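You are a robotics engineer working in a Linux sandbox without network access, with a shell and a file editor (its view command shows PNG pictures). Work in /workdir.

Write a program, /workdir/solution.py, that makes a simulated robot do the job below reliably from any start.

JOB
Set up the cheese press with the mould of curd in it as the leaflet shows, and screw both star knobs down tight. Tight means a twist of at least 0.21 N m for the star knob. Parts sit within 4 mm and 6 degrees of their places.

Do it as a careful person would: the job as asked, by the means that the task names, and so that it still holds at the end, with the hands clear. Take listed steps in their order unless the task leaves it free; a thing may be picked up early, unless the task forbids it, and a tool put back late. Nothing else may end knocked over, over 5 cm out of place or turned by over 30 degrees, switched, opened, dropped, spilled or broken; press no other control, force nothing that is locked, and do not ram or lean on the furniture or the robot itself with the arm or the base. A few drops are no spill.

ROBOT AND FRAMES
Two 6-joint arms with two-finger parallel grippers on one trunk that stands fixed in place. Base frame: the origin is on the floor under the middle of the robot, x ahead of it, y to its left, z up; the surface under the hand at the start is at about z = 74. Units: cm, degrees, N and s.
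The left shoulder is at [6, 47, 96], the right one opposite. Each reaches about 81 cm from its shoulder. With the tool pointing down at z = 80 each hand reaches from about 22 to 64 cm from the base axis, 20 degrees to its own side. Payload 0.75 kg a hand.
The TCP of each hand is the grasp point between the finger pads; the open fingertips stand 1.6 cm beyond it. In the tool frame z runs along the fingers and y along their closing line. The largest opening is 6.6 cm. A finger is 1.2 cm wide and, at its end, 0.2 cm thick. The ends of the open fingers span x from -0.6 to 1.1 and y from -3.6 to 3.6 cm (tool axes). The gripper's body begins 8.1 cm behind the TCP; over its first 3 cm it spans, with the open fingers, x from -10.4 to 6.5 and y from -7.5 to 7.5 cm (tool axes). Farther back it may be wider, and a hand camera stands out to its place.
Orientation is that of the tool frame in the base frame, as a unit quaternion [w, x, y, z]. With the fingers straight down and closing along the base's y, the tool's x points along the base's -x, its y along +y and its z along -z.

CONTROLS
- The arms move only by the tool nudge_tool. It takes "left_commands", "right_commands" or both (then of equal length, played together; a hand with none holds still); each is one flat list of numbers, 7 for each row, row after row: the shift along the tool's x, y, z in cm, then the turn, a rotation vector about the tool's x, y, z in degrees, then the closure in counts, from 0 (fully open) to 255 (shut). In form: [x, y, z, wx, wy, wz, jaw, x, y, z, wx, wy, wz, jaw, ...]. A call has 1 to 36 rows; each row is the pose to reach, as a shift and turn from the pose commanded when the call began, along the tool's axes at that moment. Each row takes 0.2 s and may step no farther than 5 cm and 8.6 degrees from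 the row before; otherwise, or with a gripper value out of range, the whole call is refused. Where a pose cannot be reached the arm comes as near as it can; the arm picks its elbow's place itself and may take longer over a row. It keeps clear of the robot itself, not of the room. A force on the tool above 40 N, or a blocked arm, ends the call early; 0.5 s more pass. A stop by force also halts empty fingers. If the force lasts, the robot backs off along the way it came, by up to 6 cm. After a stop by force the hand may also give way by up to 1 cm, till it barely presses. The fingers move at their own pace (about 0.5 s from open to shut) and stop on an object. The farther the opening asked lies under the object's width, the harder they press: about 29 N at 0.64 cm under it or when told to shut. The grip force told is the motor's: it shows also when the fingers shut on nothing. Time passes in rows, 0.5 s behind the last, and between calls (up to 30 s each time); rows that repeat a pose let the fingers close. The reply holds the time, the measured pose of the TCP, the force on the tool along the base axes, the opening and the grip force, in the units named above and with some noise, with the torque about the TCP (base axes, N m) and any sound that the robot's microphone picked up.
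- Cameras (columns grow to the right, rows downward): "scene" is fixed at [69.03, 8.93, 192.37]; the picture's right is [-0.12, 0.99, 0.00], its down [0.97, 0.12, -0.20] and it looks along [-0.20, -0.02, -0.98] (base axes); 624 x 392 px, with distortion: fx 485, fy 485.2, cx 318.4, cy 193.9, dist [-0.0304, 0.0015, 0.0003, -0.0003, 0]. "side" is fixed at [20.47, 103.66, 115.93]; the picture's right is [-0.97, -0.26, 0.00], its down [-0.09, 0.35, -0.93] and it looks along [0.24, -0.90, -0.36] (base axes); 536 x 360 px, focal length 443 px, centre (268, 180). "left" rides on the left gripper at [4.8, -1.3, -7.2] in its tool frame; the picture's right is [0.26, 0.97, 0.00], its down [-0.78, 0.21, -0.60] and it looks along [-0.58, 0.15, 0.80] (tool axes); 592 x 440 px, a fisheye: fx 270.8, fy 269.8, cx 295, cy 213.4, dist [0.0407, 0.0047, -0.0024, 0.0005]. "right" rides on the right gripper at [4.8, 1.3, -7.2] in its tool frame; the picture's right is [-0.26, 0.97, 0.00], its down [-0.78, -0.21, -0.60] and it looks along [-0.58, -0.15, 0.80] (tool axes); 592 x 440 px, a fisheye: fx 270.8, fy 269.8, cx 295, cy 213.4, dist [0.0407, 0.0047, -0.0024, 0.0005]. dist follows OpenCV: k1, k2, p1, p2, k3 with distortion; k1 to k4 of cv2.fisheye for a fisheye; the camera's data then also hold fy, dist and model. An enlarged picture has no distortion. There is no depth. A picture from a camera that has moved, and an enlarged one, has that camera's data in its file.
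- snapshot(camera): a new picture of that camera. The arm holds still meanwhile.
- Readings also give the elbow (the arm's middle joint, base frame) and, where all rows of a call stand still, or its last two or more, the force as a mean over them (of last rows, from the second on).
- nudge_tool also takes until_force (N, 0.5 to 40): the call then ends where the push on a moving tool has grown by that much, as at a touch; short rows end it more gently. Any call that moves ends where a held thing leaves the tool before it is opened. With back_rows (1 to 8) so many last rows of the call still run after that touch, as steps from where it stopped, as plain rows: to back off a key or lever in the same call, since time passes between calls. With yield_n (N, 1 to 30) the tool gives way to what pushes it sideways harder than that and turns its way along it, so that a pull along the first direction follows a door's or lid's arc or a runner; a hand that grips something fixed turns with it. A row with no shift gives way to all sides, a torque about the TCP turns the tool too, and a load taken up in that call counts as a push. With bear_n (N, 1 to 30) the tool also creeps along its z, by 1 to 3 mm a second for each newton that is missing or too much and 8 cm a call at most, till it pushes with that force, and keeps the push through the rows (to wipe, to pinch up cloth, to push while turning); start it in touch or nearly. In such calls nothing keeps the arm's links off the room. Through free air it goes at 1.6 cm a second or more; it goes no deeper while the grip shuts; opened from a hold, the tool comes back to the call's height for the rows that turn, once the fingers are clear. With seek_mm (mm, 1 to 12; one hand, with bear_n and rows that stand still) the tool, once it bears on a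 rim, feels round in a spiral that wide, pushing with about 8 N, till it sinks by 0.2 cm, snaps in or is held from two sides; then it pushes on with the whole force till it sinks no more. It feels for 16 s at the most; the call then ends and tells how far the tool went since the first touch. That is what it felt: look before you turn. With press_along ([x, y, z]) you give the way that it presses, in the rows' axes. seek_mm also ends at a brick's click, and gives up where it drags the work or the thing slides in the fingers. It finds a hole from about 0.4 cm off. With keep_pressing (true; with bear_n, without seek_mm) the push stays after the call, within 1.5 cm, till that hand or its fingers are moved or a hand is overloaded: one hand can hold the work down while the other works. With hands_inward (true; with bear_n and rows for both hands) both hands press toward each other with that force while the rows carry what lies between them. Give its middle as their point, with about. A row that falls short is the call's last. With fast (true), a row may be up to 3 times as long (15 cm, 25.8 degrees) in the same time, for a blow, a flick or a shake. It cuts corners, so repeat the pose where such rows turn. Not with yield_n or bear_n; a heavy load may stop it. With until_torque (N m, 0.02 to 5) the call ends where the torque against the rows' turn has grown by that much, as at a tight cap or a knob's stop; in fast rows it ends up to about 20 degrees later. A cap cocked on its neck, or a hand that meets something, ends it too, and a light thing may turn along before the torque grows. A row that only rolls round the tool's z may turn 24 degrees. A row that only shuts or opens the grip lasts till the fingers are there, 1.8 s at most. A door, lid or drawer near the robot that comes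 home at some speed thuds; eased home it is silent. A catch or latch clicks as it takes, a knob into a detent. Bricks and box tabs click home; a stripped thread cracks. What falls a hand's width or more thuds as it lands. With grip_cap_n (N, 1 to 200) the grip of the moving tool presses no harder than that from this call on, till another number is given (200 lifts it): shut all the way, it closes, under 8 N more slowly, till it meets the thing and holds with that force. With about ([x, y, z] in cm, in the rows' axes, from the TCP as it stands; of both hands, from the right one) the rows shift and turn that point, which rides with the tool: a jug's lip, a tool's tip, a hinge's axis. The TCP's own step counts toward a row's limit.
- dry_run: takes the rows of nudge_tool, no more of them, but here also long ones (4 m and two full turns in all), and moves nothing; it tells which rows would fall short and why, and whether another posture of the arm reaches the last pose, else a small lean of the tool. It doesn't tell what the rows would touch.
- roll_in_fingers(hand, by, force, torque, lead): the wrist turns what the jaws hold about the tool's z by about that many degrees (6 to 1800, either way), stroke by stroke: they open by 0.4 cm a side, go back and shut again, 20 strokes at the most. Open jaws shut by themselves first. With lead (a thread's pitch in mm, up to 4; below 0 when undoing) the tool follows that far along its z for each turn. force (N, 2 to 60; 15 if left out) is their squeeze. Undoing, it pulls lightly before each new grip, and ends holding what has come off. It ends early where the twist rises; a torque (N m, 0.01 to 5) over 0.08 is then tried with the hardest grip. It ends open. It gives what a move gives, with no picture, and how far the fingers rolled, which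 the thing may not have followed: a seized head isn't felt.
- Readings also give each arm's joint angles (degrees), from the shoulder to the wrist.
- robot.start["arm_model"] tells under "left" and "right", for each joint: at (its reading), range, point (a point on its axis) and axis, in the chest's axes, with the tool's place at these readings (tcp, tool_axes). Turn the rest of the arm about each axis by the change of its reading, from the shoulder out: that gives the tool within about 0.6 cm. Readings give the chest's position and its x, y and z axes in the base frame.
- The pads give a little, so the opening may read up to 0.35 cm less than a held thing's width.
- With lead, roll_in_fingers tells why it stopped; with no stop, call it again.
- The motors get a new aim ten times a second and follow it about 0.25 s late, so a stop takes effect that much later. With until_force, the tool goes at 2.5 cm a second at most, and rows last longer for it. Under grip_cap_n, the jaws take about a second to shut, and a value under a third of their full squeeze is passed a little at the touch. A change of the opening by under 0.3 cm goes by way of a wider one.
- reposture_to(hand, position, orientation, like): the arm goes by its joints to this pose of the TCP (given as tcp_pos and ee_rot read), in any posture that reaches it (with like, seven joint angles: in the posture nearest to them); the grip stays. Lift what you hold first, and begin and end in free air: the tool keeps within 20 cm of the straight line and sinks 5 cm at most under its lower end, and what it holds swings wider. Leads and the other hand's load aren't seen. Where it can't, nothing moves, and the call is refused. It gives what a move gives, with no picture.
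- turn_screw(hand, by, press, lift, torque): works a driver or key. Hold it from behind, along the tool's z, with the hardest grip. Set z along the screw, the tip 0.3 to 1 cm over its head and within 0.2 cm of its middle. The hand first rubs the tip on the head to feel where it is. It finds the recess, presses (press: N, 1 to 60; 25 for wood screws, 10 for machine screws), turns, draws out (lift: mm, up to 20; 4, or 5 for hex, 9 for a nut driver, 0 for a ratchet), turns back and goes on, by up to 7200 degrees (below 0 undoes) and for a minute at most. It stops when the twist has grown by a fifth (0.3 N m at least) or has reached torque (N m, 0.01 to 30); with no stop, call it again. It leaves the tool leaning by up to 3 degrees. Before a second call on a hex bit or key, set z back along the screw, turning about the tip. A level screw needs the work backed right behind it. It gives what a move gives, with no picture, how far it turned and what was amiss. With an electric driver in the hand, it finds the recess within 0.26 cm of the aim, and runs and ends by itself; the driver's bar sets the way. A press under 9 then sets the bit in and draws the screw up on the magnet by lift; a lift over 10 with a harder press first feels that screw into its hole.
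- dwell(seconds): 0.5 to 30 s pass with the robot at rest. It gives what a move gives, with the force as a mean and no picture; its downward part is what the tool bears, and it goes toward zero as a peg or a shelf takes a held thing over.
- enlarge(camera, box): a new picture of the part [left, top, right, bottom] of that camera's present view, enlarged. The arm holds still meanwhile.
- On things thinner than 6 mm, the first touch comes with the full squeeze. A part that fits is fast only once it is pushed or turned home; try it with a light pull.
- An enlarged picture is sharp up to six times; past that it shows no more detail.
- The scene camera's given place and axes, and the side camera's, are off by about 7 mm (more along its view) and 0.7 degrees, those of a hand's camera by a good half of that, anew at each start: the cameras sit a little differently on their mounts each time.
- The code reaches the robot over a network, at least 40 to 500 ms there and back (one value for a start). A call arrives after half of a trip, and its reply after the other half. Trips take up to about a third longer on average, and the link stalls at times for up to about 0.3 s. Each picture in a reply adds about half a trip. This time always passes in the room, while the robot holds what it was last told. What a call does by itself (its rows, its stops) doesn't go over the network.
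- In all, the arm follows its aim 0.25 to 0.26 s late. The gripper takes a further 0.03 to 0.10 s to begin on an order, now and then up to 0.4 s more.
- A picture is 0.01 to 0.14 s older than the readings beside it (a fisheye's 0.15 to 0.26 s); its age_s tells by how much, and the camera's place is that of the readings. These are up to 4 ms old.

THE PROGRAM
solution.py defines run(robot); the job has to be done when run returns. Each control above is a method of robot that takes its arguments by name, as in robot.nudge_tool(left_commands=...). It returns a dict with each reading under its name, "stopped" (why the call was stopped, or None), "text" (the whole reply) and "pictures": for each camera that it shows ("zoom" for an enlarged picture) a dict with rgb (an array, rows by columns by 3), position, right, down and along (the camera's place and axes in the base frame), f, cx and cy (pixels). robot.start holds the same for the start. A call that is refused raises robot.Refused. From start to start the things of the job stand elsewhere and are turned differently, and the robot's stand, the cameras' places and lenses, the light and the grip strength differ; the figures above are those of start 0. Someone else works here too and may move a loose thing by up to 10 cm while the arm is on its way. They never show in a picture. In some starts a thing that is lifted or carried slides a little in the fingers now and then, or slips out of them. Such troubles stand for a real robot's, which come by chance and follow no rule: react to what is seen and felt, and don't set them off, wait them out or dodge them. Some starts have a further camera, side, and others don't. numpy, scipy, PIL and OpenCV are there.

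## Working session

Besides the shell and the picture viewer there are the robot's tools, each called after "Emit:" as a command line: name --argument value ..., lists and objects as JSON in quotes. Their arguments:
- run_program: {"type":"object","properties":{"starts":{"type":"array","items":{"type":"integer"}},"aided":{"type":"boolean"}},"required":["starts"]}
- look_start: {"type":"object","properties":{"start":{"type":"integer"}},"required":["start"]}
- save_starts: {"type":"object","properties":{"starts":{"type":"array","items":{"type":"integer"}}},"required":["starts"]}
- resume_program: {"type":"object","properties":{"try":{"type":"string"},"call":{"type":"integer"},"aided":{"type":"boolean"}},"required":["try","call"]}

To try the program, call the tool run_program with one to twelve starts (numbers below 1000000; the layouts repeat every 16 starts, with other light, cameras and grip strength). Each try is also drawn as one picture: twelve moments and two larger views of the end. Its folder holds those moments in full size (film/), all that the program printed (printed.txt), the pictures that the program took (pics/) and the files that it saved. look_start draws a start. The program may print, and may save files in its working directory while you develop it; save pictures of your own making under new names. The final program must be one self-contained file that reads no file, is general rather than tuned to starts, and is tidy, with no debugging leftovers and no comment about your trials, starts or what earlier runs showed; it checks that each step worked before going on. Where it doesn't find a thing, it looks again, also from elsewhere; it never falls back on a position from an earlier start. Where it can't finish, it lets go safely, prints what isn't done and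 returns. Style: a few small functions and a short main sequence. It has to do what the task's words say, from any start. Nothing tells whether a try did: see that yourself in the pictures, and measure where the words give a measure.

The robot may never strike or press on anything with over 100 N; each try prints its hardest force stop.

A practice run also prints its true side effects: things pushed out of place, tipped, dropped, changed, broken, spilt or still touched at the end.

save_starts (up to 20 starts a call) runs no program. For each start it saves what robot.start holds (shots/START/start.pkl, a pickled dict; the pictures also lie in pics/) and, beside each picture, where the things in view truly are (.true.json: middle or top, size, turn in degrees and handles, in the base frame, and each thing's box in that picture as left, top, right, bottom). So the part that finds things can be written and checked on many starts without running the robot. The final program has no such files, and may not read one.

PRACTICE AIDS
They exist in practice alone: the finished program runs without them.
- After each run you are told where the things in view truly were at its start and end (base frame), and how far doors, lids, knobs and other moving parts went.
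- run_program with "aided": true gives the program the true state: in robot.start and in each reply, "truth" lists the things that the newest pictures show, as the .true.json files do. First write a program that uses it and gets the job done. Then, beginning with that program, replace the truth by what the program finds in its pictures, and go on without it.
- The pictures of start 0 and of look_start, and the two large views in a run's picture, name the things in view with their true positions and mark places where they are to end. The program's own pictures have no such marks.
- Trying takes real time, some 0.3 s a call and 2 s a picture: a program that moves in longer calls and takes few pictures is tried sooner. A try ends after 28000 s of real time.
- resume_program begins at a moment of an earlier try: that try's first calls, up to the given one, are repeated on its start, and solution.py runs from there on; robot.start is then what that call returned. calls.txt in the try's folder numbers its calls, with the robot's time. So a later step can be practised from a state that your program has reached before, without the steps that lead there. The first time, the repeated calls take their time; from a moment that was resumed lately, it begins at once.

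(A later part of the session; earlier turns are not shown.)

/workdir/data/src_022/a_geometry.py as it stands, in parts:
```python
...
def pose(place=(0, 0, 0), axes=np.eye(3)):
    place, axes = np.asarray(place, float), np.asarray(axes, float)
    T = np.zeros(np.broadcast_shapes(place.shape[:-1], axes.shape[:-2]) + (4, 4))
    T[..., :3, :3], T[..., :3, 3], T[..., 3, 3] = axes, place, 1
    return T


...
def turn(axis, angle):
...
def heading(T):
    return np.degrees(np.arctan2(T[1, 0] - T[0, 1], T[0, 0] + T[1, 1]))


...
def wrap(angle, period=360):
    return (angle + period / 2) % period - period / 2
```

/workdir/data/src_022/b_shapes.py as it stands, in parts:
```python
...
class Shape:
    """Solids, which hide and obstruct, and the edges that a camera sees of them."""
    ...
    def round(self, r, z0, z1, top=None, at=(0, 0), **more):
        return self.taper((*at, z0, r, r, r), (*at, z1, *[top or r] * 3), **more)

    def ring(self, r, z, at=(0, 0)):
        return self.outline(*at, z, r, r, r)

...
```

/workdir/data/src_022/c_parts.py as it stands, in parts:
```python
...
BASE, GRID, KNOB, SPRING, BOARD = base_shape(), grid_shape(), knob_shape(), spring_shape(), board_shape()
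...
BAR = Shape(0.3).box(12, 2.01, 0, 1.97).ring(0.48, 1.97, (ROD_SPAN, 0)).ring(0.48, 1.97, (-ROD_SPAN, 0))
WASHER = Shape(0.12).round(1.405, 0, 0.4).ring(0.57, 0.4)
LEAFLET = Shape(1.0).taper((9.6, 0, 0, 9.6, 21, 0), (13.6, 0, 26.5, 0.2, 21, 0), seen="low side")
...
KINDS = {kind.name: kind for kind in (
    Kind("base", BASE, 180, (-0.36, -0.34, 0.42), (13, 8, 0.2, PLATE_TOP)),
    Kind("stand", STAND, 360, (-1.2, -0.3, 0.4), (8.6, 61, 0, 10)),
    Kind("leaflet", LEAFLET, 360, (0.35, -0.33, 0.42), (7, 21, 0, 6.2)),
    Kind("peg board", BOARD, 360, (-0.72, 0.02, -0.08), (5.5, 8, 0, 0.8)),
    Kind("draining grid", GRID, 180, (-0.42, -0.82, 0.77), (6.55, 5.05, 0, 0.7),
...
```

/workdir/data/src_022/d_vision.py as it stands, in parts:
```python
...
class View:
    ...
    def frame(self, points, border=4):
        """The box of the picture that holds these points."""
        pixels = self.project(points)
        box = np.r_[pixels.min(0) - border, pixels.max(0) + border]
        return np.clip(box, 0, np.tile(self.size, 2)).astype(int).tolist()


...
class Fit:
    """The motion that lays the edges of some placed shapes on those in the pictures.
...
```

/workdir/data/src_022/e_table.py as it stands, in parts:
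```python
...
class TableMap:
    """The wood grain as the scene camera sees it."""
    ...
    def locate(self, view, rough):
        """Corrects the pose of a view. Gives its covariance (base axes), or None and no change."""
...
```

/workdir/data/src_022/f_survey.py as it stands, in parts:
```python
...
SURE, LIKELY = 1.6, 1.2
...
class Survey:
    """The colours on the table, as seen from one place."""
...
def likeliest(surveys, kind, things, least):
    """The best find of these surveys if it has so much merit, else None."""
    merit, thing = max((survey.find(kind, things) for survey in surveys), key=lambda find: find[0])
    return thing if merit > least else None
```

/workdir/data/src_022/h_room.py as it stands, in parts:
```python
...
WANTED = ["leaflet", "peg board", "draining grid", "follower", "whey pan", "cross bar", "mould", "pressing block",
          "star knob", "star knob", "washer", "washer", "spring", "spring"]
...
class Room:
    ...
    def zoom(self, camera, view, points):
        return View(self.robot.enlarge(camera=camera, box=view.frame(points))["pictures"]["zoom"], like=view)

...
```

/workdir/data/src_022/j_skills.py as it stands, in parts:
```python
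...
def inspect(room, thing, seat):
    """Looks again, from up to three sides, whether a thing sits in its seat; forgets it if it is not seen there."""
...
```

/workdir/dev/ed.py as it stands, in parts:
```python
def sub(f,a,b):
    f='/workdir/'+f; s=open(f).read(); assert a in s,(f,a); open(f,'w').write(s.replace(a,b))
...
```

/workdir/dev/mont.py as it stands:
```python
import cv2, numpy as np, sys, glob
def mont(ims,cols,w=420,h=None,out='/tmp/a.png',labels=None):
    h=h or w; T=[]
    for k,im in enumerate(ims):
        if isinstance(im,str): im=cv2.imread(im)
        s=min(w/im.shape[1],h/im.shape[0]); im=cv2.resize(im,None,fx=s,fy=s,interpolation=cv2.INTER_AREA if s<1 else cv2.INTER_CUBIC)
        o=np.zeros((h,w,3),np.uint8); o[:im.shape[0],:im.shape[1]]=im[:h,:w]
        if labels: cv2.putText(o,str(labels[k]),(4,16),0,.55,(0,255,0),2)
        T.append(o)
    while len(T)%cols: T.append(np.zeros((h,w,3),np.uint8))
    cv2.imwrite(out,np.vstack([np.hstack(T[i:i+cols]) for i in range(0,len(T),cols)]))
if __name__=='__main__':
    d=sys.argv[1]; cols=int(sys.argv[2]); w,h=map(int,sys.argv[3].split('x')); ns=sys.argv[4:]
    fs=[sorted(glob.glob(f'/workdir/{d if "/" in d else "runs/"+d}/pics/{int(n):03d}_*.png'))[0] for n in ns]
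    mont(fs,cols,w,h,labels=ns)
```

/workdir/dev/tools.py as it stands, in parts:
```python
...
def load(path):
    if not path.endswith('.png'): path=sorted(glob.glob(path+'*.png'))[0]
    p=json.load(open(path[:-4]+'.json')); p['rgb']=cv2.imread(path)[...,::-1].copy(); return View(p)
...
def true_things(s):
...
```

```bash
cd /workdir && cat dev/ed.py; python3 - <<'E'
import sys; sys.path.insert(0,'dev')
from ed import *
import inspect
print(inspect.signature(sub))
E
t(){ echo "=== $1"; grep -E "survey|PLAN|TROUBLE|find|STOPPED|$4" runs/022_start$1/log.txt | awk -v a=$2 -v b=$3 '($1>=a && $1<=b) || (/survey/ && !s++)' | sed 's/  */ /g; s/\[ /[/g; s/ \]/]/g; s/ sd \[.*//' | cut -c1-420; }
t 32 55 80 'fit draining'; t 37 60 115 'fit draining'; t 39 340 372 'fit spring'; t 40 365 385 'fit star'; t 47 480 500 'fit star'
```

```text
def sub(f,a,b):
    f='/workdir/'+f; s=open(f).read(); assert a in s,(f,a); open(f,'w').write(s.replace(a,b))
def cut(f,a,b,new):
    f='/workdir/'+f; s=open(f).read(); i=s.index(a); j=s.index(b,i) if b else len(s); open(f,'w').write(s[:i]+new+s[j:])
(f, a, b)
=== 32
 33 survey base(51.3,10.0,74.0,85) leaf(73.6,8.3,74.0,1) boar(55.3,-16.1,74.0,173) grid(59.3,37.2,74.0,99) foll(37.4,-27.3,74.0,0) pan(38.5,35.7,74.0,7) bar(41.7,51.3,74.0,164) moul(72.8,-32.6,74.0,0) bloc(29.1,-8.3,74.0,0) knob(67.7,-20.1,74.0,3) knob(37.2,-13.6,74.0,3) wash(57.9,-16.0,75.8,0) wash(52.9,-15.4,75.8,0) spri(65.7,12.4,74.0,0) spri(39.0,-3.6,74.0,0)
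 58 PLAN draining grid [59.31 37.2 74.] left lean 30.0 cost 33.96 grip [-5.88 1.45 3.8] to [51.29 9.99 77.5]
 62 fit draining grid match 0.13 n 316 moved [-0.07 0.12 0. 0. 0. -0.1]
 62 fit draining grid match 0.13 n 282 moved [-0.91 1.61 0. 0. 0. -4.68]
 62 TROUBLE the draining grid is not seen where it should be
 70 survey base(51.3,10.0,74.0,85) pan(51.3,10.0,77.1,-94) leaf(73.6,8.3,74.0,1) boar(55.3,-16.1,74.0,173) grid(64.8,32.3,74.0,98) foll(37.4,-27.3,74.0,0) bar(41.7,51.3,74.0,164) moul(72.8,-32.6,74.0,0) bloc(29.1,-8.3,74.0,0) knob(67.7,-20.1,74.0,3) knob(37.2,-13.6,74.0,3) wash(57.9,-16.0,75.8,0) wash(52.9,-15.4,75.8,0) spri(65.7,12.5,74.0,0) spri(39.0,-3.6,74.0,0)
 70 PLAN draining grid [64.77 32.31 74.] left lean 30.0 cost 39.49 grip [5.88 1.45 3.8] to [51.29 9.99 77.5]
 74 fit draining grid match 0.67 n 301 moved [-0.02 0.01 0. 0. 0. -0.05]
 74 fit draining grid match 0.67 n 301 moved [-0.02 0.01 0. 0. 0. -0.05]
 80 fit draining grid match 0.61 n 301 moved [-0.03 -0.18 -0.02 0.54 -0.55 -0.37]
 80 fit draining grid match 0.59 n 299 moved [-0.02 -0.1 -0.12 0.65 -0.32 0.71]
=== 37
 33 survey base(43.6,-13.6,74.0,10) leaf(74.1,-8.6,74.0,-4) boar(54.2,-44.7,74.0,-171) grid(61.5,18.6,74.0,74) foll(39.4,-40.8,74.0,0) pan(44.0,7.7,74.0,39) bar(39.8,29.0,74.0,136) moul(46.9,-30.1,74.0,0) bloc(34.4,-29.9,74.0,0) knob(29.6,-46.9,74.0,48) knob(69.1,-51.1,74.0,-6) wash(56.6,-43.8,75.8,0) wash(51.7,-44.6,75.8,0) spri(66.5,-26.4,74.0,0) spri(69.2,-45.2,74.0,0)
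 93 PLAN draining grid [61.48 18.56 74.] left lean 30.0 cost 40.87 grip [-5.88 1.45 3.8] to [43.63 -13.59 77.5]
 99 fit draining grid match 0.15 n 330 moved [0.53 0.03 0. 0. 0. 0.43]
 99 fit draining grid match 0.17 n 372 moved [2.75 -0.96 0. 0. 0. 0.25]
 99 TROUBLE the draining grid is not seen where it should be
108 survey base(43.6,-13.6,74.0,10) pan(43.6,-13.6,77.1,10) leaf(74.1,-8.6,74.0,-4) boar(54.2,-44.7,74.0,-171) grid(60.8,28.4,74.0,75) foll(39.4,-40.9,74.0,0) bar(39.8,29.0,74.0,136) moul(46.9,-30.1,74.0,0) bloc(34.4,-29.9,74.0,0) knob(29.6,-46.9,74.0,48) knob(69.0,-51.2,74.0,50) wash(51.7,-44.6,75.8,0) wash(56.6,-43.8,75.8,0) spri(66.6,-26.5,74.0,0) spri(69.2,-45.3,74.0,0)
108 PLAN draining grid [60.77 28.42 74.] left lean 30.0 cost 49.87 grip [-5.88 1.45 3.8] to [43.63 -13.59 77.5]
113 fit draining grid match 0.62 n 317 moved [0. -0.03 0. 0. 0. -0.]
113 fit draining grid match 0.62 n 317 moved [0. -0.03 0. 0. 0. -0.02]
=== 39
 33 survey base(44.4,-4.6,74.0,35) leaf(77.8,5.4,74.0,8) boar(67.4,-41.2,74.0,-168) grid(67.2,21.7,74.0,92) foll(50.6,-43.7,74.0,0) pan(54.4,21.4,74.0,86) bar(49.7,36.3,74.0,11) moul(66.6,-13.8,74.0,0) bloc(66.2,-2.1,74.0,0) knob(64.6,-28.1,74.0,45) knob(55.4,-24.3,74.0,-5) wash(64.9,-41.2,75.8,0) wash(69.7,-40.2,75.8,0) spri(55.1,-30.0,74.0,0) spri(35.9,-3.3,77.0,0)
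343 fit spring match 0.71 n 90 moved [0.02 -0.02 0.06 0.44 -0.84 0.]
343 fit spring match 0.84 n 71 moved [0.04 0.03 -0.72 1.04 -0.82 -0.05]
343 PLAN spring [35.91 -3.34 76.95] left lean 40.0 cost 29.78 grip [-0.21 0.12 3.04] to [52.57 1.16 91.75]
349 fit spring match 0.2 n 108 moved [-0.29 0.37 0. 0. 0. 0.]
349 fit spring match 0.24 n 97 moved [-1.49 0.93 0. 0. 0. 0.]
349 TROUBLE the spring is not seen where it should be
357 find spring 1.35 [28.49 -5.97 76.95]
=== 40
 33 survey base(45.9,-2.9,74.0,89) leaf(77.9,-14.7,74.0,4) boar(66.2,-40.1,74.0,-179) grid(67.3,15.8,74.0,81) foll(43.1,-50.3,74.0,0) pan(50.8,21.0,74.0,67) bar(64.5,43.2,74.0,44) moul(52.9,-27.0,74.0,0) bloc(69.1,-21.0,74.0,0) knob(62.6,-22.2,74.0,30) knob(43.2,-26.4,74.0,5) wash(68.7,-39.7,75.8,0) wash(63.7,-39.7,75.8,0) spri(61.8,-52.5,74.0,0) spri(61.9,-16.7,74.0,0)
366 PLAN star knob [43.21 -26.43 74.] right lean 5.0 cost 3.87 grip [0.13 0.23 2.63] to [45.78 -12.91 96.05]
371 fit star knob match 0.01 n 130 moved [-0.12 -0.09 0. 0. 0. -0.06]
371 fit star knob match 0.01 n 133 moved [0.34 -0.73 0. 0. 0. 4.44]
371 fit star knob match 0.02 n 118 moved [-1.11 -0.49 0. 0. 0. -8.11]
371 fit star knob match 0.01 n 133 moved [-1.03 0.06 0. 0. 0. 2.48]
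371 TROUBLE the star knob is not seen where it should be
379 survey base(45.9,-2.9,74.0,89) grid(45.9,-2.9,77.5,88) foll(45.9,-2.9,83.3,59) pan(45.9,-2.9,77.1,89) bar(45.9,-2.9,89.8,-91) moul(45.9,-2.9,78.3,29) bloc(45.9,-2.9,84.1,44) wash(46.1,7.1,95.0,14) wash(45.8,-12.9,95.0,29) spri(45.8,-12.9,91.8,44) spri(46.1,7.1,91.8,-1) leaf(77.9,-14.7,74.0,4) boar(66.1,-40.1,74.0,-179) knob(62.6,-22.2,74.0,29) knob(36.3,-21.4,74.0,5)
379 PLAN star knob [62.6 -22.19 74.] right lean 10.0 cost 6.81 grip [0.17 0. 2.65] to [45.78 -12.91 96.05]
384 fit star knob match 0.91 n 131 moved [0.05 0.01 0. 0. 0. -0.14]
384 fit star knob match 0.91 n 131 moved [0.05 0.01 0. 0. 0. -0.13]
384 fit star knob match 0.91 n 131 moved [0.05 0.01 0. 0. 0. 19.87]
384 fit star knob match 0.91 n 131 moved [0.05 0.01 0. 0. 0. -20.13]
=== 47
 33 survey base(41.9,13.8,74.0,1) leaf(68.4,4.9,74.0,-3) boar(57.2,-22.1,74.0,-180) grid(67.7,34.7,74.0,162) foll(40.9,-29.6,74.0,0) pan(35.6,33.3,74.0,120) bar(51.6,49.1,74.0,174) moul(32.5,-5.3,74.0,0) bloc(57.3,-0.9,74.0,0) knob(66.9,-21.1,74.0,14) knob(45.0,-13.2,74.0,16) wash(59.8,-21.6,75.8,0) wash(54.7,-21.6,75.8,0) spri(70.9,-28.5,74.0,0) spri(58.2,-34.1,74.0,0)
480 PLAN star knob [66.9 -21.06 74.] right lean 35.0 cost 21.47 grip [-0.29 0. 2.62] to [31. 0. 74.]
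486 fit star knob match 0.04 n 144 moved [0.57 -0.4 0. 0. 0. 1.56]
486 fit star knob match 0.04 n 146 moved [0.87 -0.11 0. 0. 0. -4.52]
486 fit star knob match 0.03 n 144 moved [0.98 -0.06 0. 0. 0. 6.23]
486 fit star knob match 0.05 n 147 moved [0.83 0.15 0. 0. 0. -8.82]
486 TROUBLE the star knob is not seen where it should be
494 survey base(41.9,13.8,74.0,1) grid(41.9,13.8,77.5,1) foll(41.9,13.8,83.3,-44) pan(41.9,13.8,77.1,-179) bar(41.9,13.8,89.8,-179) moul(41.9,13.8,78.3,16) bloc(41.9,13.8,84.1,16) wash(51.9,14.0,95.0,46) wash(31.9,13.7,95.0,1) spri(51.9,14.0,91.8,122) spri(31.9,13.7,91.8,1) leaf(68.4,4.9,74.0,-3) boar(57.2,-22.1,74.0,-180) knob(69.8,-27.7,74.0,14) knob(45.1,-13.2,74.0,15)
494 PLAN star knob [69.76 -27.67 74.] right lean 35.0 cost 22.97 grip [-0.29 0. 2.62] to [31. 0. 74.]
499 fit star knob match 0.74 n 139 moved [0.06 0.01 0. 0. 0. 0.46]
499 fit star knob match 0.74 n 139 moved [0.06 0.01 0. 0. 0. 0.46]
499 fit star knob match 0.74 n 139 moved [0.06 0.01 0. 0. 0. 20.45]
499 fit star knob match 0.74 n 139 moved [0.06 0.01 0. 0. 0. -19.54]
```

```bash
cd /workdir && t(){ echo "=== $1"; grep -E "survey|PLAN|TROUBLE|find|STOPPED|LOWER|jaw|$4" runs/022_start$1/log.txt | awk -v a=$2 -v b=$3 '($1>=a && $1<=b)' | sed 's/  */ /g; s/\[ /[/g; s/ \]/]/g; s/ sd \[.*//' | cut -c1-420; }
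t 39 0 33 xx;  t 39 349 385 'xx'; t 34 33 62 'fit whey|moved'; t 34 415 455 'fit wash|moved'; t 46 155 185 'fit press|moved'; grep -h find runs/022_start*/log.txt | sed 's/  */ /g' | head -30
```

```text
=== 39
 13 find spring 1.28 [28.45 -6.07 76.95]
 33 find spring 1.28 [28.46 -6.01 76.95]
 33 find spring 0.96 [48.81 10.72 76.95]
 33 find spring 1.17 [56.74 -1.47 76.95]
 33 find spring 0.54 [63.69 59.46 74.]
 33 find spring 1.25 [38.23 -18.82 76.95]
 33 find spring 1.42 [35.91 -3.34 76.95]
 33 find spring 0.64 [80.41 52.46 74.]
 33 survey base(44.4,-4.6,74.0,35) leaf(77.8,5.4,74.0,8) boar(67.4,-41.2,74.0,-168) grid(67.2,21.7,74.0,92) foll(50.6,-43.7,74.0,0) pan(54.4,21.4,74.0,86) bar(49.7,36.3,74.0,11) moul(66.6,-13.8,74.0,0) bloc(66.2,-2.1,74.0,0) knob(64.6,-28.1,74.0,45) knob(55.4,-24.3,74.0,-5) wash(64.9,-41.2,75.8,0) wash(69.7,-40.2,75.8,0) spri(55.1,-30.0,74.0,0) spri(35.9,-3.3,77.0,0)
 33 PLAN whey pan [54.36 21.42 74.] left lean 0.0 cost 4.37 grip [-0.35 5.36 2.55] to [44.41 -4.62 77.1]
=== 39
349 TROUBLE the spring is not seen where it should be
357 find spring 1.35 [28.49 -5.97 76.95]
377 find spring 1.35 [28.49 -5.97 76.95]
377 find spring 0.96 [43.93 58.83 74.]
377 find spring 1.1 [23.82 18.68 74.]
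377 find spring 0.49 [60.92 58.49 74.]
377 find spring 1.68 [46.58 -36.21 74.]
377 find spring 1.41 [31.03 -6.85 76.95]
377 find spring 0.58 [80.93 52.15 74.]
377 survey base(44.4,-4.6,74.0,35) grid(44.4,-4.6,77.5,35) foll(44.4,-4.6,83.3,50) pan(44.4,-4.6,77.1,34) bar(44.4,-4.6,89.8,35) moul(44.4,-4.6,78.3,35) bloc(44.4,-4.6,84.1,65) spri(36.2,-10.4,91.8,35) leaf(77.8,5.4,74.0,8) boar(67.4,-41.2,74.0,-168) knob(64.6,-28.0,74.0,46) knob(55.4,-24.4,74.0,-5) wash(69.7,-40.1,75.8,0) wash(64.9,-41.2,75.8,0) spri(46.6,-36.2,74.0,0)
377 PLAN spring [46.58 -36.21 74.] right lean 45.0 cost 24.87 grip [0.08 -0.31 3.01] to [52.57 1.16 91.75]
378 jaw 3.2 -> 3.24
385 jaw 0 -> 1.4
=== 34
 33 survey base(53.4,-10.5,74.0,91) leaf(73.0,-15.7,74.0,-1) boar(62.1,-45.6,74.0,179) grid(57.1,19.5,74.0,99) foll(42.0,-53.1,74.0,0) pan(33.2,14.2,74.0,80) bar(61.1,34.8,74.0,166) moul(34.9,-27.6,74.0,0) bloc(33.1,-13.8,74.0,0) knob(60.5,-33.4,74.0,-3) knob(46.1,-28.0,74.0,-1) wash(64.8,-45.2,75.8,0) wash(59.8,-45.2,75.8,0) spri(24.3,-35.3,74.0,0) spri(72.3,-42.1,74.0,0)
 33 PLAN whey pan [33.21 14.18 74.] right lean 15.0 cost 21.05 grip [-2.87 5.36 2.61] to [53.35 -10.49 77.1]
 34 jaw 1.9 -> 1.87
 37 fit whey pan match 0.75 n 249 moved [-0.05 -0.01 0. 0. 0. -0.03]
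 37 fit whey pan match 0.75 n 249 moved [-0.05 -0.01 0. 0. 0. -0.02]
 38 moved [-0.05 0.09 -0.04 -0.17 0.11 -0.16] F [0.2, 1.0, 1.7]
 39 moved [-0.24 -0.2 -0.49 -0.77 0.44 0.38] F [1.0, 2.1, 2.0]
 40 moved [0.01 -0. -0.07 -0.17 -0.18 -0.01] F [-2.5, -4.1, 1.4]
 41 jaw 0 -> 0.0
 41 TROUBLE the whey pan is not in the fingers
 42 jaw 1.9 -> 1.91
 44 fit base match 0.78 n 551 moved [-0.01 0.01 0. 0. 0. 0.02]
 44 fit base match 0.79 n 551 moved [-0.02 0.01 0. 0. 0. 0.02]
 50 survey base(53.4,-10.5,74.0,91) leaf(73.0,-15.7,74.0,-1) boar(62.1,-45.6,74.0,179) grid(57.1,19.5,74.0,99) foll(42.0,-53.1,74.0,0) pan(40.1,12.6,74.0,80) bar(61.1,34.8,74.0,166) moul(34.9,-27.6,74.0,0) bloc(33.1,-13.8,74.0,0) knob(60.5,-33.4,74.0,-3) knob(46.1,-28.0,74.0,-1) wash(64.8,-45.3,75.8,0) wash(59.7,-45.2,75.8,0) spri(24.3,-35.3,74.0,0) spri(72.3,-42.1,74.0,0)
 50 PLAN whey pan [40.07 12.61 74.] left lean 0.0 cost 1.25 grip [-2.65 -5.36 2.55] to [31. 0. 74.]
 51 jaw 1.9 -> 1.9
 54 fit whey pan match 0.66 n 247 moved [-0.01 0. 0. 0. 0. -0.09]
 54 fit whey pan match 0.65 n 247 moved [-0.01 0.01 0. 0. 0. -0.07]
 55 moved [0.16 -0.24 0.26 -0.14 -0.27 -0.12] F [0.9, -0.8, 2.6]
 57 moved [-0.06 0.06 -0.25 -0.05 0.34 0.26] F [1.1, -0.5, -3.0]
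 58 moved [0.17 -0.3 0.31 -0.48 -0.49 -0.08] F [-2.4, 1.9, 1.7]
 59 moved [-0.12 0.28 -0.3 0.34 0.24 -0.03] F [0.2, 0.4, -3.4]
 60 moved [-0.05 0.04 -0.21 0.14 0.16 -0.08] F [7.7, -6.2, -2.9]
 61 jaw 0 -> 0.24
 62 moved [-0.09 0.01 -0.01 0.14 0.01 0.07] F [-0.1, -1.2, -3.8]
=== 34
415 moved [0.05 0.02 -0.1 0.13 0.17 -0.15] F [0.9, -0.1, -3.1]
417 fit base match 0.88 n 130 moved [-0.03 -0.06 0.01 0.06 -0.05 -0.]
418 fit washer match 0.49 n 126 moved [-0.07 -0.16 -0.23 -0.04 -0.99 -0.29]
418 fit washer match 0.82 n 115 moved [-0.06 -0.16 -0.69 1.28 -1.06 0.91]
418 PLAN washer [59.75 -45.18 75.8] right lean 40.0 cost 24.06 grip [-0.49 0.84 0.82] to [53.16 -0.49 94.95]
419 jaw 4.4 -> 4.4
424 fit washer match 0.78 n 144 moved [-0.15 0.22 0. 0. 0. 0.]
424 fit washer match 0.79 n 144 moved [-0.15 0.21 0. 0. 0. 0.]
425 moved [0.08 0.04 0.09 0.04 -0.16 -0.07] F [-5.5, -1.8, 2.3]
426 moved [0.04 0.06 -0.06 0.17 -0.14 -0.02] F [-4.7, -2.0, 1.8]
427 jaw 0 -> 2.6
428 STOPPED nudge_tool stopped in row 4 (right hand): the held thing left the tool; the commanded pose is now the measured one
429 moved [0.12 -0.09 -0.04 -0.22 -0.02 0.23] F [2.9, 0.5, -0.7]
431 TROUBLE the washer is not in the fingers
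432 jaw 4.4 -> 4.42
434 fit base match 0.77 n 371 moved [-0.01 0. 0. 0. 0. 0.04]
434 fit base match 0.78 n 371 moved [-0.03 0. 0. 0. 0. 0.08]
440 survey base(53.4,-10.5,74.0,91) grid(53.4,-10.5,77.5,91) foll(53.4,-10.5,83.3,61) pan(53.4,-10.5,77.1,-89) bar(53.4,-10.5,89.8,91) moul(53.4,-10.5,78.3,1) bloc(53.4,-10.5,84.1,-15) wash(53.5,-20.5,95.0,31) spri(53.2,-0.5,91.8,152) spri(53.5,-20.5,91.8,31) leaf(73.1,-15.7,74.0,-1) boar(62.2,-45.5,74.0,179) knob(60.5,-33.4,74.0,-3) knob(46.1,-28.0,74.0,-1) wash(59.7,-45.1,75.8,0)
440 PLAN washer [59.7 -45.07 75.8] right lean 40.0 cost 24.4 grip [-0.84 0.49 0.82] to [53.16 -0.49 94.95]
441 jaw 4.4 -> 4.42
445 fit washer match 0.83 n 143 moved [-0.16 0.14 0. 0. 0. 0.]
445 fit washer match 0.84 n 143 moved [-0.16 0.14 0. 0. 0. 0.]
446 moved [-0.02 0.09 0. -0.3 0.16 -0.] F [-4.8, 0.2, 2.0]
447 moved [0.03 0.01 -0.03 -0.13 0.19 0.14] F [-4.6, -0.3, 3.2]
448 jaw 0 -> 2.68
449 moved [-0.01 -0.04 0.09 -0.13 -0.14 -0.03] F [5.0, 1.5, -3.9]
452 fit washer match 0.83 n 116 moved [-0.05 0.03 0.11 0.48 0.26 -0.65]
452 fit washer match 0.82 n 116 moved [-0.12 0.01 -0.04 0.11 -0.1 0.19]
454 fit base match 0.59 n 328 moved [-0. 0. 0. 0. 0. 0.05]
454 fit base match 0.59 n 328 moved [0. 0. 0. 0. 0. 0.09]
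=== 46
155 fit base match 0.53 n 228 moved [-0.02 -0.13 0. 0.08 -0.24 0.04]
155 fit follower match 0.65 n 119 moved [0.09 -0.15 0.19 0.13 1. 0.29]
155 fit follower match 0.66 n 97 moved [0.03 -0.2 0.46 -1.27 0.89 1.56]
155 PLAN pressing block [56.7 -12.41 74.] right lean 45.0 cost 25.37 grip [-0.67 0. 4.38] to [53.92 6.17 84.1]
156 jaw 6.4 -> 6.41
160 fit pressing block match 0.74 n 76 moved [0.02 0. 0. 0. 0. 0.]
160 fit pressing block match 0.74 n 76 moved [0.02 0. 0. 0. 0. 0.]
161 moved [-0.01 -0.05 0. 0.07 0.03 0.05] F [-4.6, -3.1, 2.0]
162 moved [-0.11 0.01 -0.22 -0.19 0.03 0.03] F [-3.0, -1.8, 1.2]
167 jaw 0 -> 0.0
167 TROUBLE the pressing block is not in the fingers
168 jaw 6.4 -> 6.4
170 fit base match 0.77 n 250 moved [0. -0.01 0. 0. 0. 0.01]
170 fit base match 0.76 n 250 moved [-0.18 -0.01 0. 0. 0. 0.06]
176 find cross bar 0.9 [27.73 -8.08 74.]
 13 find spring 1.28 [28.45 -6.07 76.95]
 33 find spring 1.28 [28.46 -6.01 76.95]
 33 find spring 0.96 [48.81 10.72 76.95]
 33 find spring 1.17 [56.74 -1.47 76.95]
 33 find spring 0.54 [63.69 59.46 74. ]
 33 find spring 1.25 [ 38.23 -18.82 76.95]
 33 find spring 1.42 [35.91 -3.34 76.95]
 33 find spring 0.64 [80.41 52.46 74. ]
357 find spring 1.35 [28.49 -5.97 76.95]
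377 find spring 1.35 [28.49 -5.97 76.95]
377 find spring 0.96 [43.93 58.83 74. ]
377 find spring 1.1 [23.82 18.68 74. ]
377 find spring 0.49 [60.92 58.49 74. ]
377 find spring 1.68 [ 46.58 -36.21 74. ]
377 find spring 1.41 [31.03 -6.85 76.95]
377 find spring 0.58 [80.93 52.15 74. ]
 13 find cross bar 0.95 [ 27.95 -30.34 74. ]
 33 find cross bar 0.95 [ 27.94 -30.3 74. ]
 33 find cross bar 1.05 [79.6 39.8 74. ]
 33 find cross bar 0.69 [72.16 67.91 74. ]
 33 find cross bar 0.79 [ 21.69 -67.08 74. ]
 33 find cross bar 1.26 [76.14 53.95 74. ]
176 find cross bar 0.9 [27.73 -8.08 74. ]
196 find cross bar 0.92 [27.75 -8.02 74. ]
196 find cross bar 0.62 [19.39 60.94 74. ]
196 find cross bar 0.9 [66.29 46.15 74. ]
196 find cross bar 0.0 None
196 find cross bar 0.77 [ 21.68 -65.99 74. ]
196 find cross bar 1.32 [73.79 48.59 74. ]
```

```bash
cd /workdir && t(){ echo "=== $1"; grep -E "survey|PLAN|TROUBLE|STOPPED|LOWER|locate|$4" runs/022_start$1/log.txt | awk -v a=$2 -v b=$3 '($1>=a && $1<=b)' | sed 's/  */ /g; s/\[ /[/g; s/ \]/]/g; s/ sd \[.*//' | cut -c1-420; }
t 46 0 330 'fit cross'; ls runs/022_start46/pics | head -30 | tr '\n' ' '; python3 dev/mont.py 022_start46 3 620x420 $(ls runs/022_start46/pics | grep zoom.png | head -6 | cut -c1-3)
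```

```text
=== 46
 33 fit cross bar match 0.64 n 319 moved [-0.02 -0.38 0. 0. 0. -1.97]
 33 fit cross bar match 0.51 n 319 moved [-0.15 0.09 0. 0. 0. -1.97]
 33 fit cross bar match 0.71 n 319 moved [-0.2 -0.61 0. 0. 0. -2.09]
 33 fit cross bar match 0.42 n 319 moved [-0.16 -0.07 0. 0. 0. -1.96]
 33 fit cross bar match 0.4 n 124 moved [0. 0.23 0. 0. 0. -0.85]
 33 fit cross bar match 0.4 n 125 moved [0. 0.29 0. 0. 0. -0.85]
 33 fit cross bar match 0.38 n 135 moved [-0.17 0.18 0. 0. 0. -0.84]
 33 fit cross bar match 0.81 n 37 moved [0. -0.36 0. 0. 0. -3.46]
 33 fit cross bar match 0.22 n 189 moved [-0.03 -0.35 0. 0. 0. 0.39]
 33 fit cross bar match 0.1 n 217 moved [0.08 0.55 0. 0. 0. 1.77]
 33 fit cross bar match 0.15 n 232 moved [-0.59 -0.98 0. 0. 0. 1.71]
 33 fit cross bar match 0.25 n 317 moved [0.02 0.07 0. 0. 0. -0.48]
 33 fit cross bar match 0.24 n 317 moved [0.27 0.03 0. 0. 0. -0.72]
 33 fit cross bar match 0.27 n 317 moved [0.17 0.11 0. 0. 0. -0.36]
 33 fit cross bar match 0.26 n 317 moved [0.14 0.01 0. 0. 0. -0.57]
 33 fit cross bar match 0.64 n 306 moved [-0.01 -0.31 0. 0. 0. -1.73]
 33 fit cross bar match 0.44 n 305 moved [0.43 -0.33 0. 0. 0. -1.86]
 33 fit cross bar match 0.48 n 303 moved [-0.54 -0.45 0. 0. 0. -1.33]
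 33 fit cross bar match 0.38 n 306 moved [-0.55 -0.18 0. 0. 0. -1.47]
 33 fit cross bar match 0.26 n 115 moved [0.58 -0.61 0. 0. 0. -5.69]
 33 fit cross bar match 0.37 n 82 moved [-0.08 -0.2 0. 0. 0. -3.93]
 33 fit cross bar match 0.53 n 101 moved [-0.41 0.47 0. 0. 0. -0.45]
 33 fit cross bar match 0.52 n 90 moved [0.07 0.33 0. 0. 0. -0.6]
 33 survey base(53.9,6.2,74.0,94) leaf(67.2,8.0,74.0,5) boar(55.4,-25.8,74.0,177) grid(52.5,30.8,74.0,89) foll(30.1,-18.6,74.0,0) pan(35.3,19.8,74.0,109) moul(32.9,-1.0,74.0,0) bloc(56.7,-12.4,74.0,0) knob(47.7,-45.2,74.0,9) knob(72.4,-19.8,74.0,19) wash(52.9,-25.3,75.8,0) wash(58.0,-25.5,75.8,0) spri(64.9,-31.1,74.0,0) spri(47.2,-23.0,74.0,0) bar(61.7,45.2,74.0,10)
 33 PLAN whey pan [35.28 19.84 74.] left lean 0.0 cost 1.81 grip [3.35 5.36 2.55] to [53.92 6.17 77.1]
 58 LOWER True [0.09 0.12 -0.07] elbow 49.5 F 9.5
 62 PLAN draining grid [52.51 30.83 74.] left lean 55.0 cost 48.62 grip [5.88 -0.16 4.] to [53.92 6.17 77.5]
 84 locate failed False
 84 locate failed True
 87 locate failed False
 87 locate failed True
 96 LOWER True [0.24 -0.08 0.03] elbow 85.2 F 5.7
100 locate failed False
100 locate failed True
100 PLAN mould [32.94 -0.98 74.] left lean 10.0 cost 7.76 grip [-3.69 1.49 7.28] to [53.92 6.17 78.3]
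126 LOWER True [0.1 -0.08 0.02] elbow 43.2 F 12.2
130 PLAN follower [30.07 -18.56 74.] right lean 45.0 cost 24.9 grip [-0.21 0.79 3.32] to [53.92 6.17 83.3]
151 LOWER True [0.18 0.1 0.03] elbow 41.9 F 8.1
155 PLAN pressing block [56.7 -12.41 74.] right lean 45.0 cost 25.37 grip [-0.67 0. 4.38] to [53.92 6.17 84.1]
167 TROUBLE the pressing block is not in the fingers
196 fit cross bar match 0.13 n 319 moved [-0.03 0.38 0. 0. 0. -9.42]
196 fit cross bar match 0.13 n 317 moved [0.11 -0.16 0. 0. 0. -0.61]
196 fit cross bar match 0.12 n 319 moved [0.09 1.3 0. 0. 0. -4.38]
196 fit cross bar match 0.22 n 318 moved [-0. 1.27 0. 0. 0. -10.64]
196 fit cross bar match 0.71 n 53 moved [0. -0.51 0. 0. 0. -4.22]
196 fit cross bar match 0.25 n 317 moved [0. 0.1 0. 0. 0. -0.49]
196 fit cross bar match 0.24 n 317 moved [0.4 0.07 0. 0. 0. -0.66]
196 fit cross bar match 0.27 n 317 moved [0.15 0.14 0. 0. 0. -0.22]
196 fit cross bar match 0.26 n 317 moved [0.21 0.05 0. 0. 0. -0.54]
196 fit cross bar match 0.63 n 318 moved [-0.13 -0.52 0. 0. 0. -1.78]
196 fit cross bar match 0.45 n 318 moved [0.33 -0.53 0. 0. 0. -1.65]
196 fit cross bar match 0.38 n 318 moved [-0.5 -0.4 0. 0. 0. -1.19]
196 fit cross bar match 0.49 n 318 moved [-0.58 -0.71 0. 0. 0. -1.5]
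196 fit cross bar match 0.52 n 136 moved [0.4 0.02 0. 0. 0. -3.83]
196 fit cross bar match 0.48 n 143 moved [0.39 0.06 0. 0. 0. -0.89]
196 fit cross bar match 0.54 n 166 moved [-0.74 -0.06 0. 0. 0. 1.77]
196 fit cross bar match 0.3 n 145 moved [-0.15 0.7 0. 0. 0. -4.61]
196 survey base(53.9,6.2,74.0,94) grid(53.9,6.2,77.5,95) foll(53.9,6.2,83.3,94) pan(53.9,6.2,77.1,94) moul(53.9,6.2,78.3,19) leaf(67.2,8.0,74.0,5) boar(55.4,-25.9,74.0,177) bloc(62.0,-12.1,74.0,0) knob(47.7,-45.2,74.0,9) knob(72.4,-19.8,74.0,19) wash(52.9,-25.3,75.8,0) wash(58.0,-25.6,75.8,0) spri(47.3,-23.0,74.0,0) spri(64.9,-31.2,74.0,0) bar(61.6,45.3,74.0,10)
196 PLAN pressing block [62.03 -12.09 74.] right lean 50.0 cost 28.78 grip [-0.12 -0.2 4.85] to [53.92 6.17 84.1]
219 LOWER True [0.13 0.08 0.16] elbow 50.2 F 4.2
223 PLAN cross bar [61.58 45.35 74.] left lean 20.0 cost 34.57 grip [-6.64 0. 2.03] to [53.92 6.17 89.75]
228 fit cross bar match 0.57 n 133 moved [-0.11 0.19 0. 0. 0. -0.73]
228 fit cross bar match 0.6 n 133 moved [-0.11 0.16 0. 0. 0. -0.87]
237 fit cross bar match 0.66 n 106 moved [-0.05 0.02 0.18 0.4 0.31 0.57]
237 fit cross bar match 0.66 n 106 moved [-0.06 0.02 0.18 0.57 0.29 0.57]
242 fit cross bar match 0.64 n 106 moved [-0.06 0.01 0.19 0.06 0.48 0.77]
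242 fit cross bar match 0.64 n 106 moved [-0.07 0.01 0.19 0.01 0.5 0.77]
245 fit cross bar match 0.67 n 106 moved [-0.06 0.01 0.18 0.08 0.45 0.72]
245 fit cross bar match 0.67 n 106 moved [-0.06 0.01 0.19 0.19 0.45 0.72]
252 LOWER True [0.14 -0.02 0.18] elbow 54.5 F 13.0
256 fit cross bar match 0.75 n 133 moved [0.16 0.08 0.47 -0.35 0.19 -0.34]
256 fit cross bar match 0.77 n 132 moved [0.19 0.13 0.61 0.92 -0.46 -0.28]
256 PLAN spring [64.9 -31.15 74.] right lean 35.0 cost 18.97 grip [-0.17 0.04 3.06] to [54.63 -3.8 91.75]
283 LOWER False [0.28 0.03 2.76] elbow 59.9 F 5.7
292 LOWER True [0.28 0.17 0.23] elbow 59.4 F 9.3
297 PLAN spring [47.26 -22.96 74.] right lean 0.0 cost 0.77 grip [-0.18 -0.3 3.] to [31. 0. 74.]
318 LOWER True [0.2 0.22 0.01] elbow 71.8 F 6.4
320 PLAN spring [31. 0. 74.] left lean 15.0 cost 8.44 grip [0.27 0.47 2.88] to [53.21 16.15 91.75]
000_left.json 000_left.png 000_right.json 000_right.png 000_scene.json 000_scene.png 000_side.json 000_side.png 009_zoom.json 009_zoom.png 010_zoom.json 010_zoom.png 011_zoom.json 011_zoom.png 012_zoom.json 012_zoom.png 013_zoom.json 013_zoom.png 014_zoom.json 014_zoom.png 015_zoom.json 015_zoom.png 019_left.json 019_left.png 023_left.json 023_left.png 027_left.json 027_left.png 032_right.json 032_right.png 
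```

View /tmp/a.png

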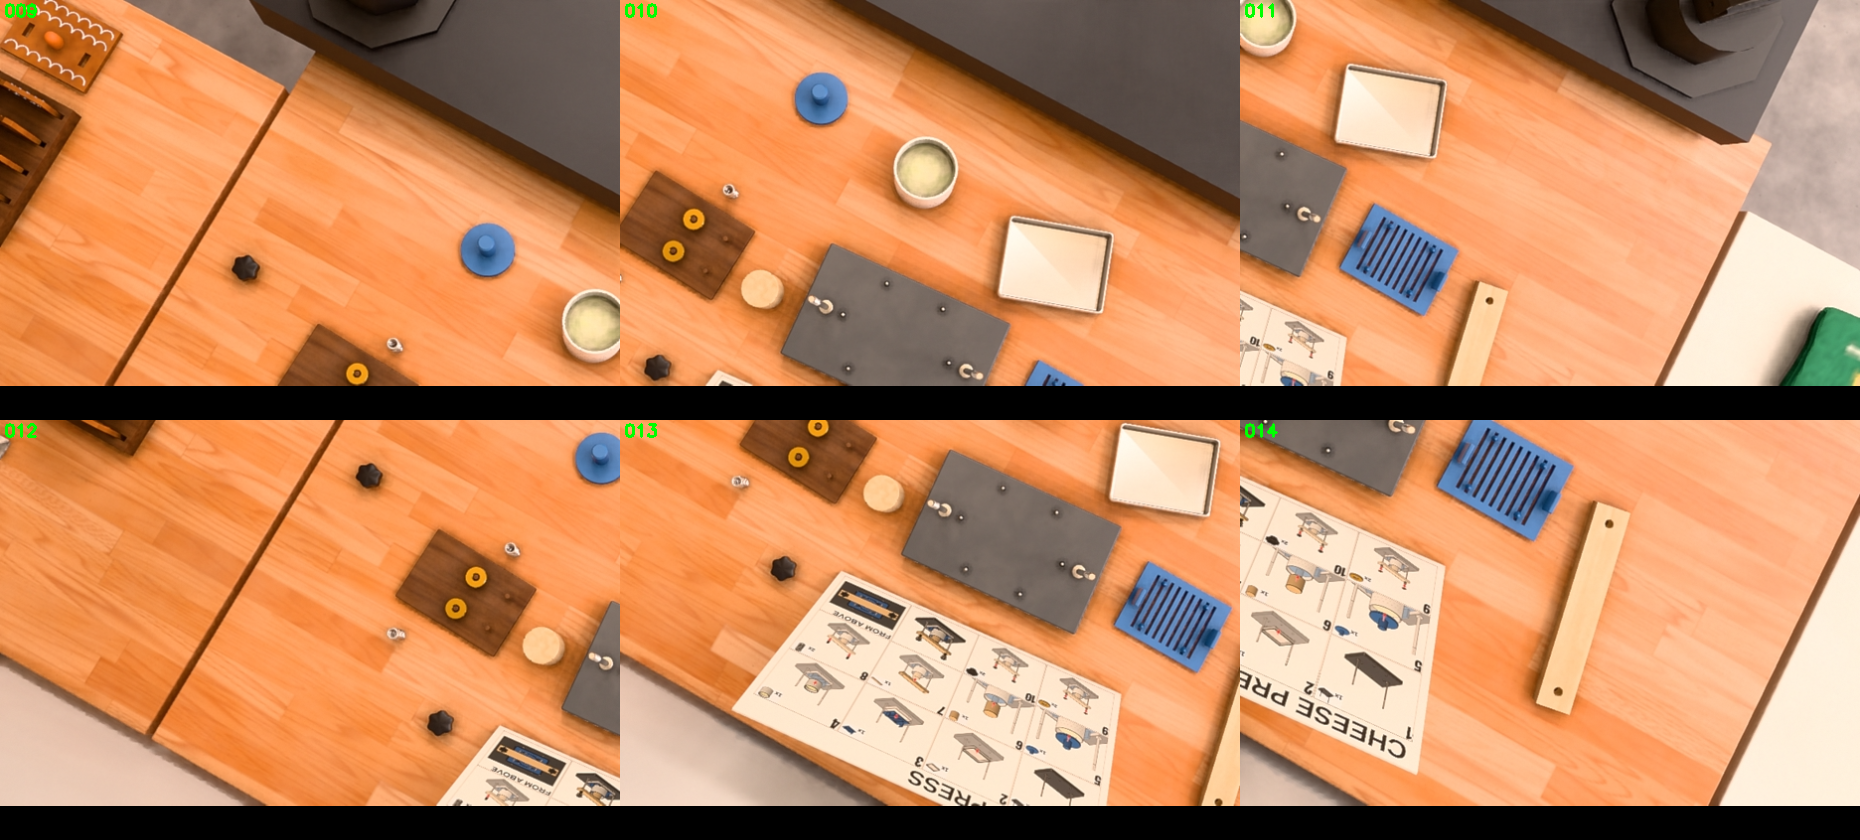

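```bash
cd /workdir && python3 - <<'E'
import sys; sys.path.insert(0,'dev')
from ed import *
sub('src/c_parts.py','WASHER = Shape(0.12).round(1.405, 0, 0.4).ring(0.57, 0.4)','WASHER = Shape(0.12).round(1.4, 0.04, 0.45, seen="low side").round(1.4, 0.45, 0.5, 1.36, seen="high").ring(0.57, 0.5)')
E
python3 dev/build.py; cat dev/t_find.py dev/t_find2.py dev/st.py; ls data; du -sh data runs; df -h /workdir | tail -1
```

```text
from st import *
from fits import picmap
def cases():
    for s in range(13):
        vs=[load(f) for f in sorted(glob.glob(f'/workdir/data/sv{s}/pics/*zoom.png'))[:7]]; yield 'sv%d'%s,vs,vs[:-1],s%12
    for f in sorted(glob.glob('/workdir/runs/0[12]*')):
        n=f.split('/')[-1]
        if n[:3]<'017': continue
        z=sorted(glob.glob(f+'/pics/*zoom.png'),key=lambda p:int(p.split('/')[-1].split('_')[0]))
        if len(z)>=7: vs=[load(p) for p in z[:7]]; yield n,vs,vs[:6],int(n.split('start')[1])%16
def prepared():
    for n,vs,tiles,s in cases():
        TT=true_things(s); T=[t for t in TT if t.name=='base'][0].pose
        f=Fit([(BASE,T)],[1,1,1,.5,.5,1],T,vs); fix=T@inv(f.pose)
        for v in vs: v.pose=fix@v.pose
        yield n,tiles,TT,s
if __name__=='__main__':
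  R=[]
  for i,(n,tiles,TT,s) in enumerate(prepared()):
    if i%2!=int(sys.argv[1]): continue
    S=Survey(tiles)
    for name in dict.fromkeys(WANTED):
        K=KINDS[name]; known=[t for t in TT if t.name!=name]; mine=[t for t in TT if t.name==name]
        if name=='leaflet': continue
        for rank,(g,score) in enumerate(itertools.islice(S.guesses(K,known),10 if K.radius<3 else 3)):
            spins={60:(0,20,40),360:(0,180)}.get(K.period,(0,))
            fit=max((Fit([(K.shape,g@turn('z',a))],level_spread(K,.4+.08*K.shape.half[2],3),g,tiles,screens(known)) for a in spins),key=lambda f:f.match)
            R.append((n,name,rank,score,fit.match,fit.count,min([norm(t.pose[:2,3]-fit.pose[:2,3]) for t in mine]+[99]),fit.pose[:2,3]))
  pickle.dump(R,open(f'/tmp/find{sys.argv[1]}.pkl','wb'))
from t_find import *
for i,(n,tiles,TT,s) in enumerate(prepared()):
    if i%2!=int(sys.argv[1]): continue
    t0=time.time(); S=Survey(tiles); things=[]; out=[]
    for name in ['base']+WANTED:
        m,t=S.find(KINDS[name],things); e=min([norm(u.pose[:2,3]-t.pose[:2,3]) for u in TT if u.name==name]+[99]) if t else -1
        if m>SURE: things.append(t)
        if m<1.8 or .7<e<99: out.append('%s:%.2f/%.1f'%(name.split()[-1],m,e))
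    print(n,'%.0fs'%(time.time()-t0),*out,end=' ; ')
from tools import *
import lib
def state(folder,call):
    class U(pickle.Unpickler):
        def persistent_load(s,p): return None if p[0] in('robot','map') else KINDS[p[1]] if p[0]=='kind' else KINDS[p[1]].shape if p[0]=='shape' else getattr(lib,p[1])
    return U(open(f'/workdir/runs/{folder}/state{call}.pkl','rb')).load()[0]
def calls(folder):
    LOG,_=pickle.load(open(f'/workdir/runs/{folder}/log.pkl','rb')); last=int([l for l in open(f'/workdir/runs/{folder}/log.txt')][-1].split()[0]); off=last-len(LOG)+1
    return {i+off:e for i,e in enumerate(LOG)}
def joints(r,side): return np.delete(r[side+'_joint angles'],2)
hand
parts
src_021
src_022
sv0
sv1
sv10
sv11
sv12
sv2
sv3
sv4
sv5
sv6
sv7
sv8
sv9
71M	data
2.0G	runs
/dev/vda        252G  3.7G   78G   5% /
```

```bash
cd /workdir/dev && cat > mkset.py <<'E'
"""Copies the survey pictures of all runs to data/set and stores their poses in the true frame."""
from st import *
import os,shutil
num=lambda p:int(p.split('/')[-1].split('_')[0])
src=[('sv%d'%s,f'/workdir/data/sv{s}',s%12) for s in range(13)]
src+=[(f.split('/')[-1],f,int(f.split('start')[1])%16) for f in sorted(glob.glob('/workdir/runs/0*')) if f.split('/')[-1][:3]>='017']
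for i,(n,f,s) in enumerate(src):
    d=f'/workdir/data/set/{n}'
    if i%2!=int(sys.argv[1]) or os.path.exists(d+'/poses.pkl'): continue
    z=sorted(glob.glob(f+'/pics/*zoom.png'),key=num)[:7]
    if len(z)<7 or num(z[0])>20: continue
    h=[p for p in sorted(glob.glob(f+'/pics/*left.png')+glob.glob(f+'/pics/*right.png'),key=num) if num(z[-1])<num(p)<45][:6] if n[0]=='0' else []
    os.makedirs(d,exist_ok=True)
    for p in z+h: shutil.copy(p,d); shutil.copy(p[:-4]+'.json',d)
    vs=[load(p) for p in z]; T=[t for t in true_things(s) if t.name=='base'][0].pose
    b=likeliest([Survey(vs[:6])],KINDS['base'],[],LIKELY); fit=Fit([(BASE,b.pose)],[.3,.3,1,.8,.8,.5],b.pose,vs)
    T=min((T,T@turn('z',180)),key=lambda A:abs(wrap(heading(A)-heading(fit.pose)))); fix=T@inv(fit.pose)
    for v in vs: v.pose=fix@v.pose
    m=TableMap(vs[:6]); H=[]
    for p in h:
        v=load(p); v.pose=fix@v.pose
        if m.locate(v,True) is not None: H.append((os.path.basename(p),v.pose))
    pickle.dump(([(os.path.basename(p),v.pose) for p,v in zip(z[:6],vs)],H,s),open(d+'/poses.pkl','wb')); print(n,len(H),end='; ',flush=True)
E
cat > dset.py <<'E'
from st import *
def dataset(part=None,only=None):
    for i,d in enumerate(sorted(glob.glob('/workdir/data/set/*'))):
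        n=d.split('/')[-1]
        if part is not None and i%2!=part or only and not any(o in n for o in only): continue
        Z,H,s=pickle.load(open(d+'/poses.pkl','rb'))
        def get(L):
            out=[]
            for p,T in L: v=load(d+'/'+p); v.pose=T; out.append(v)
            return out
        TT=true_things(s)
        for k in (16,):
            for t in true_things(s+k):
                if sum(u.name==t.name for u in TT)<(WANTED+['base']).count(t.name) and all(u.name!=t.name or norm(u.pose[:2,3]-t.pose[:2,3])>1 for u in TT): TT.append(t)
        yield n,get(Z),get(H),TT
E
(python3 mkset.py 0 & python3 mkset.py 1; wait); ls /workdir/data/set | wc -l
```

```text
sv12 0; 017_start0 6; 017_start5 6; 018_start0 6; 018_start11 6; 018_start2 6; 019_start4 6; 018_start5 6; 019_start8 6; 019_start2 6; 020_start5 6; 019_start5 6; 021_start1 6; 020_start4 6; 021_start12 6; 020_start8 6; 021_start14 5; 021_start10 6; 021_start6 6; 022_start32 6; 021_start13 6; 021_start15 6; 022_start34 6; 022_start36 6; 021_start9 6; 022_start39 6; 022_start33 6; 022_start41 6; 022_start35 6; 022_start37 6; 022_start46 6; 022_start40 6; 022_start43 6; 022_start47 6; 34
```

```bash
cd /workdir && ls data/set | tr '\n' ' ' && grep -n "^WASHER" src/c_parts.py && ls runs/022_start46/pics | wc -l
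ls data/sv0/pics | head -20
```

```text
017_start0 017_start5 018_start0 018_start11 018_start2 018_start5 019_start2 019_start4 019_start5 019_start8 020_start4 020_start5 020_start8 021_start1 021_start10 021_start12 021_start13 021_start14 021_start15 021_start6 021_start9 022_start32 022_start33 022_start34 022_start35 022_start36 022_start37 022_start39 022_start40 022_start41 022_start43 022_start46 022_start47 sv12 84:WASHER = Shape(0.12).round(1.4, 0.04, 0.45, seen="low side").round(1.4, 0.45, 0.5, 1.36, seen="high").ring(0.57, 0.5)
354
000_left.json
000_left.png
000_right.json
000_right.png
000_scene.json
000_scene.png
000_side.json
000_side.png
009_zoom.json
009_zoom.png
010_zoom.json
010_zoom.png
011_zoom.json
011_zoom.png
012_zoom.json
012_zoom.png
013_zoom.json
013_zoom.png
```

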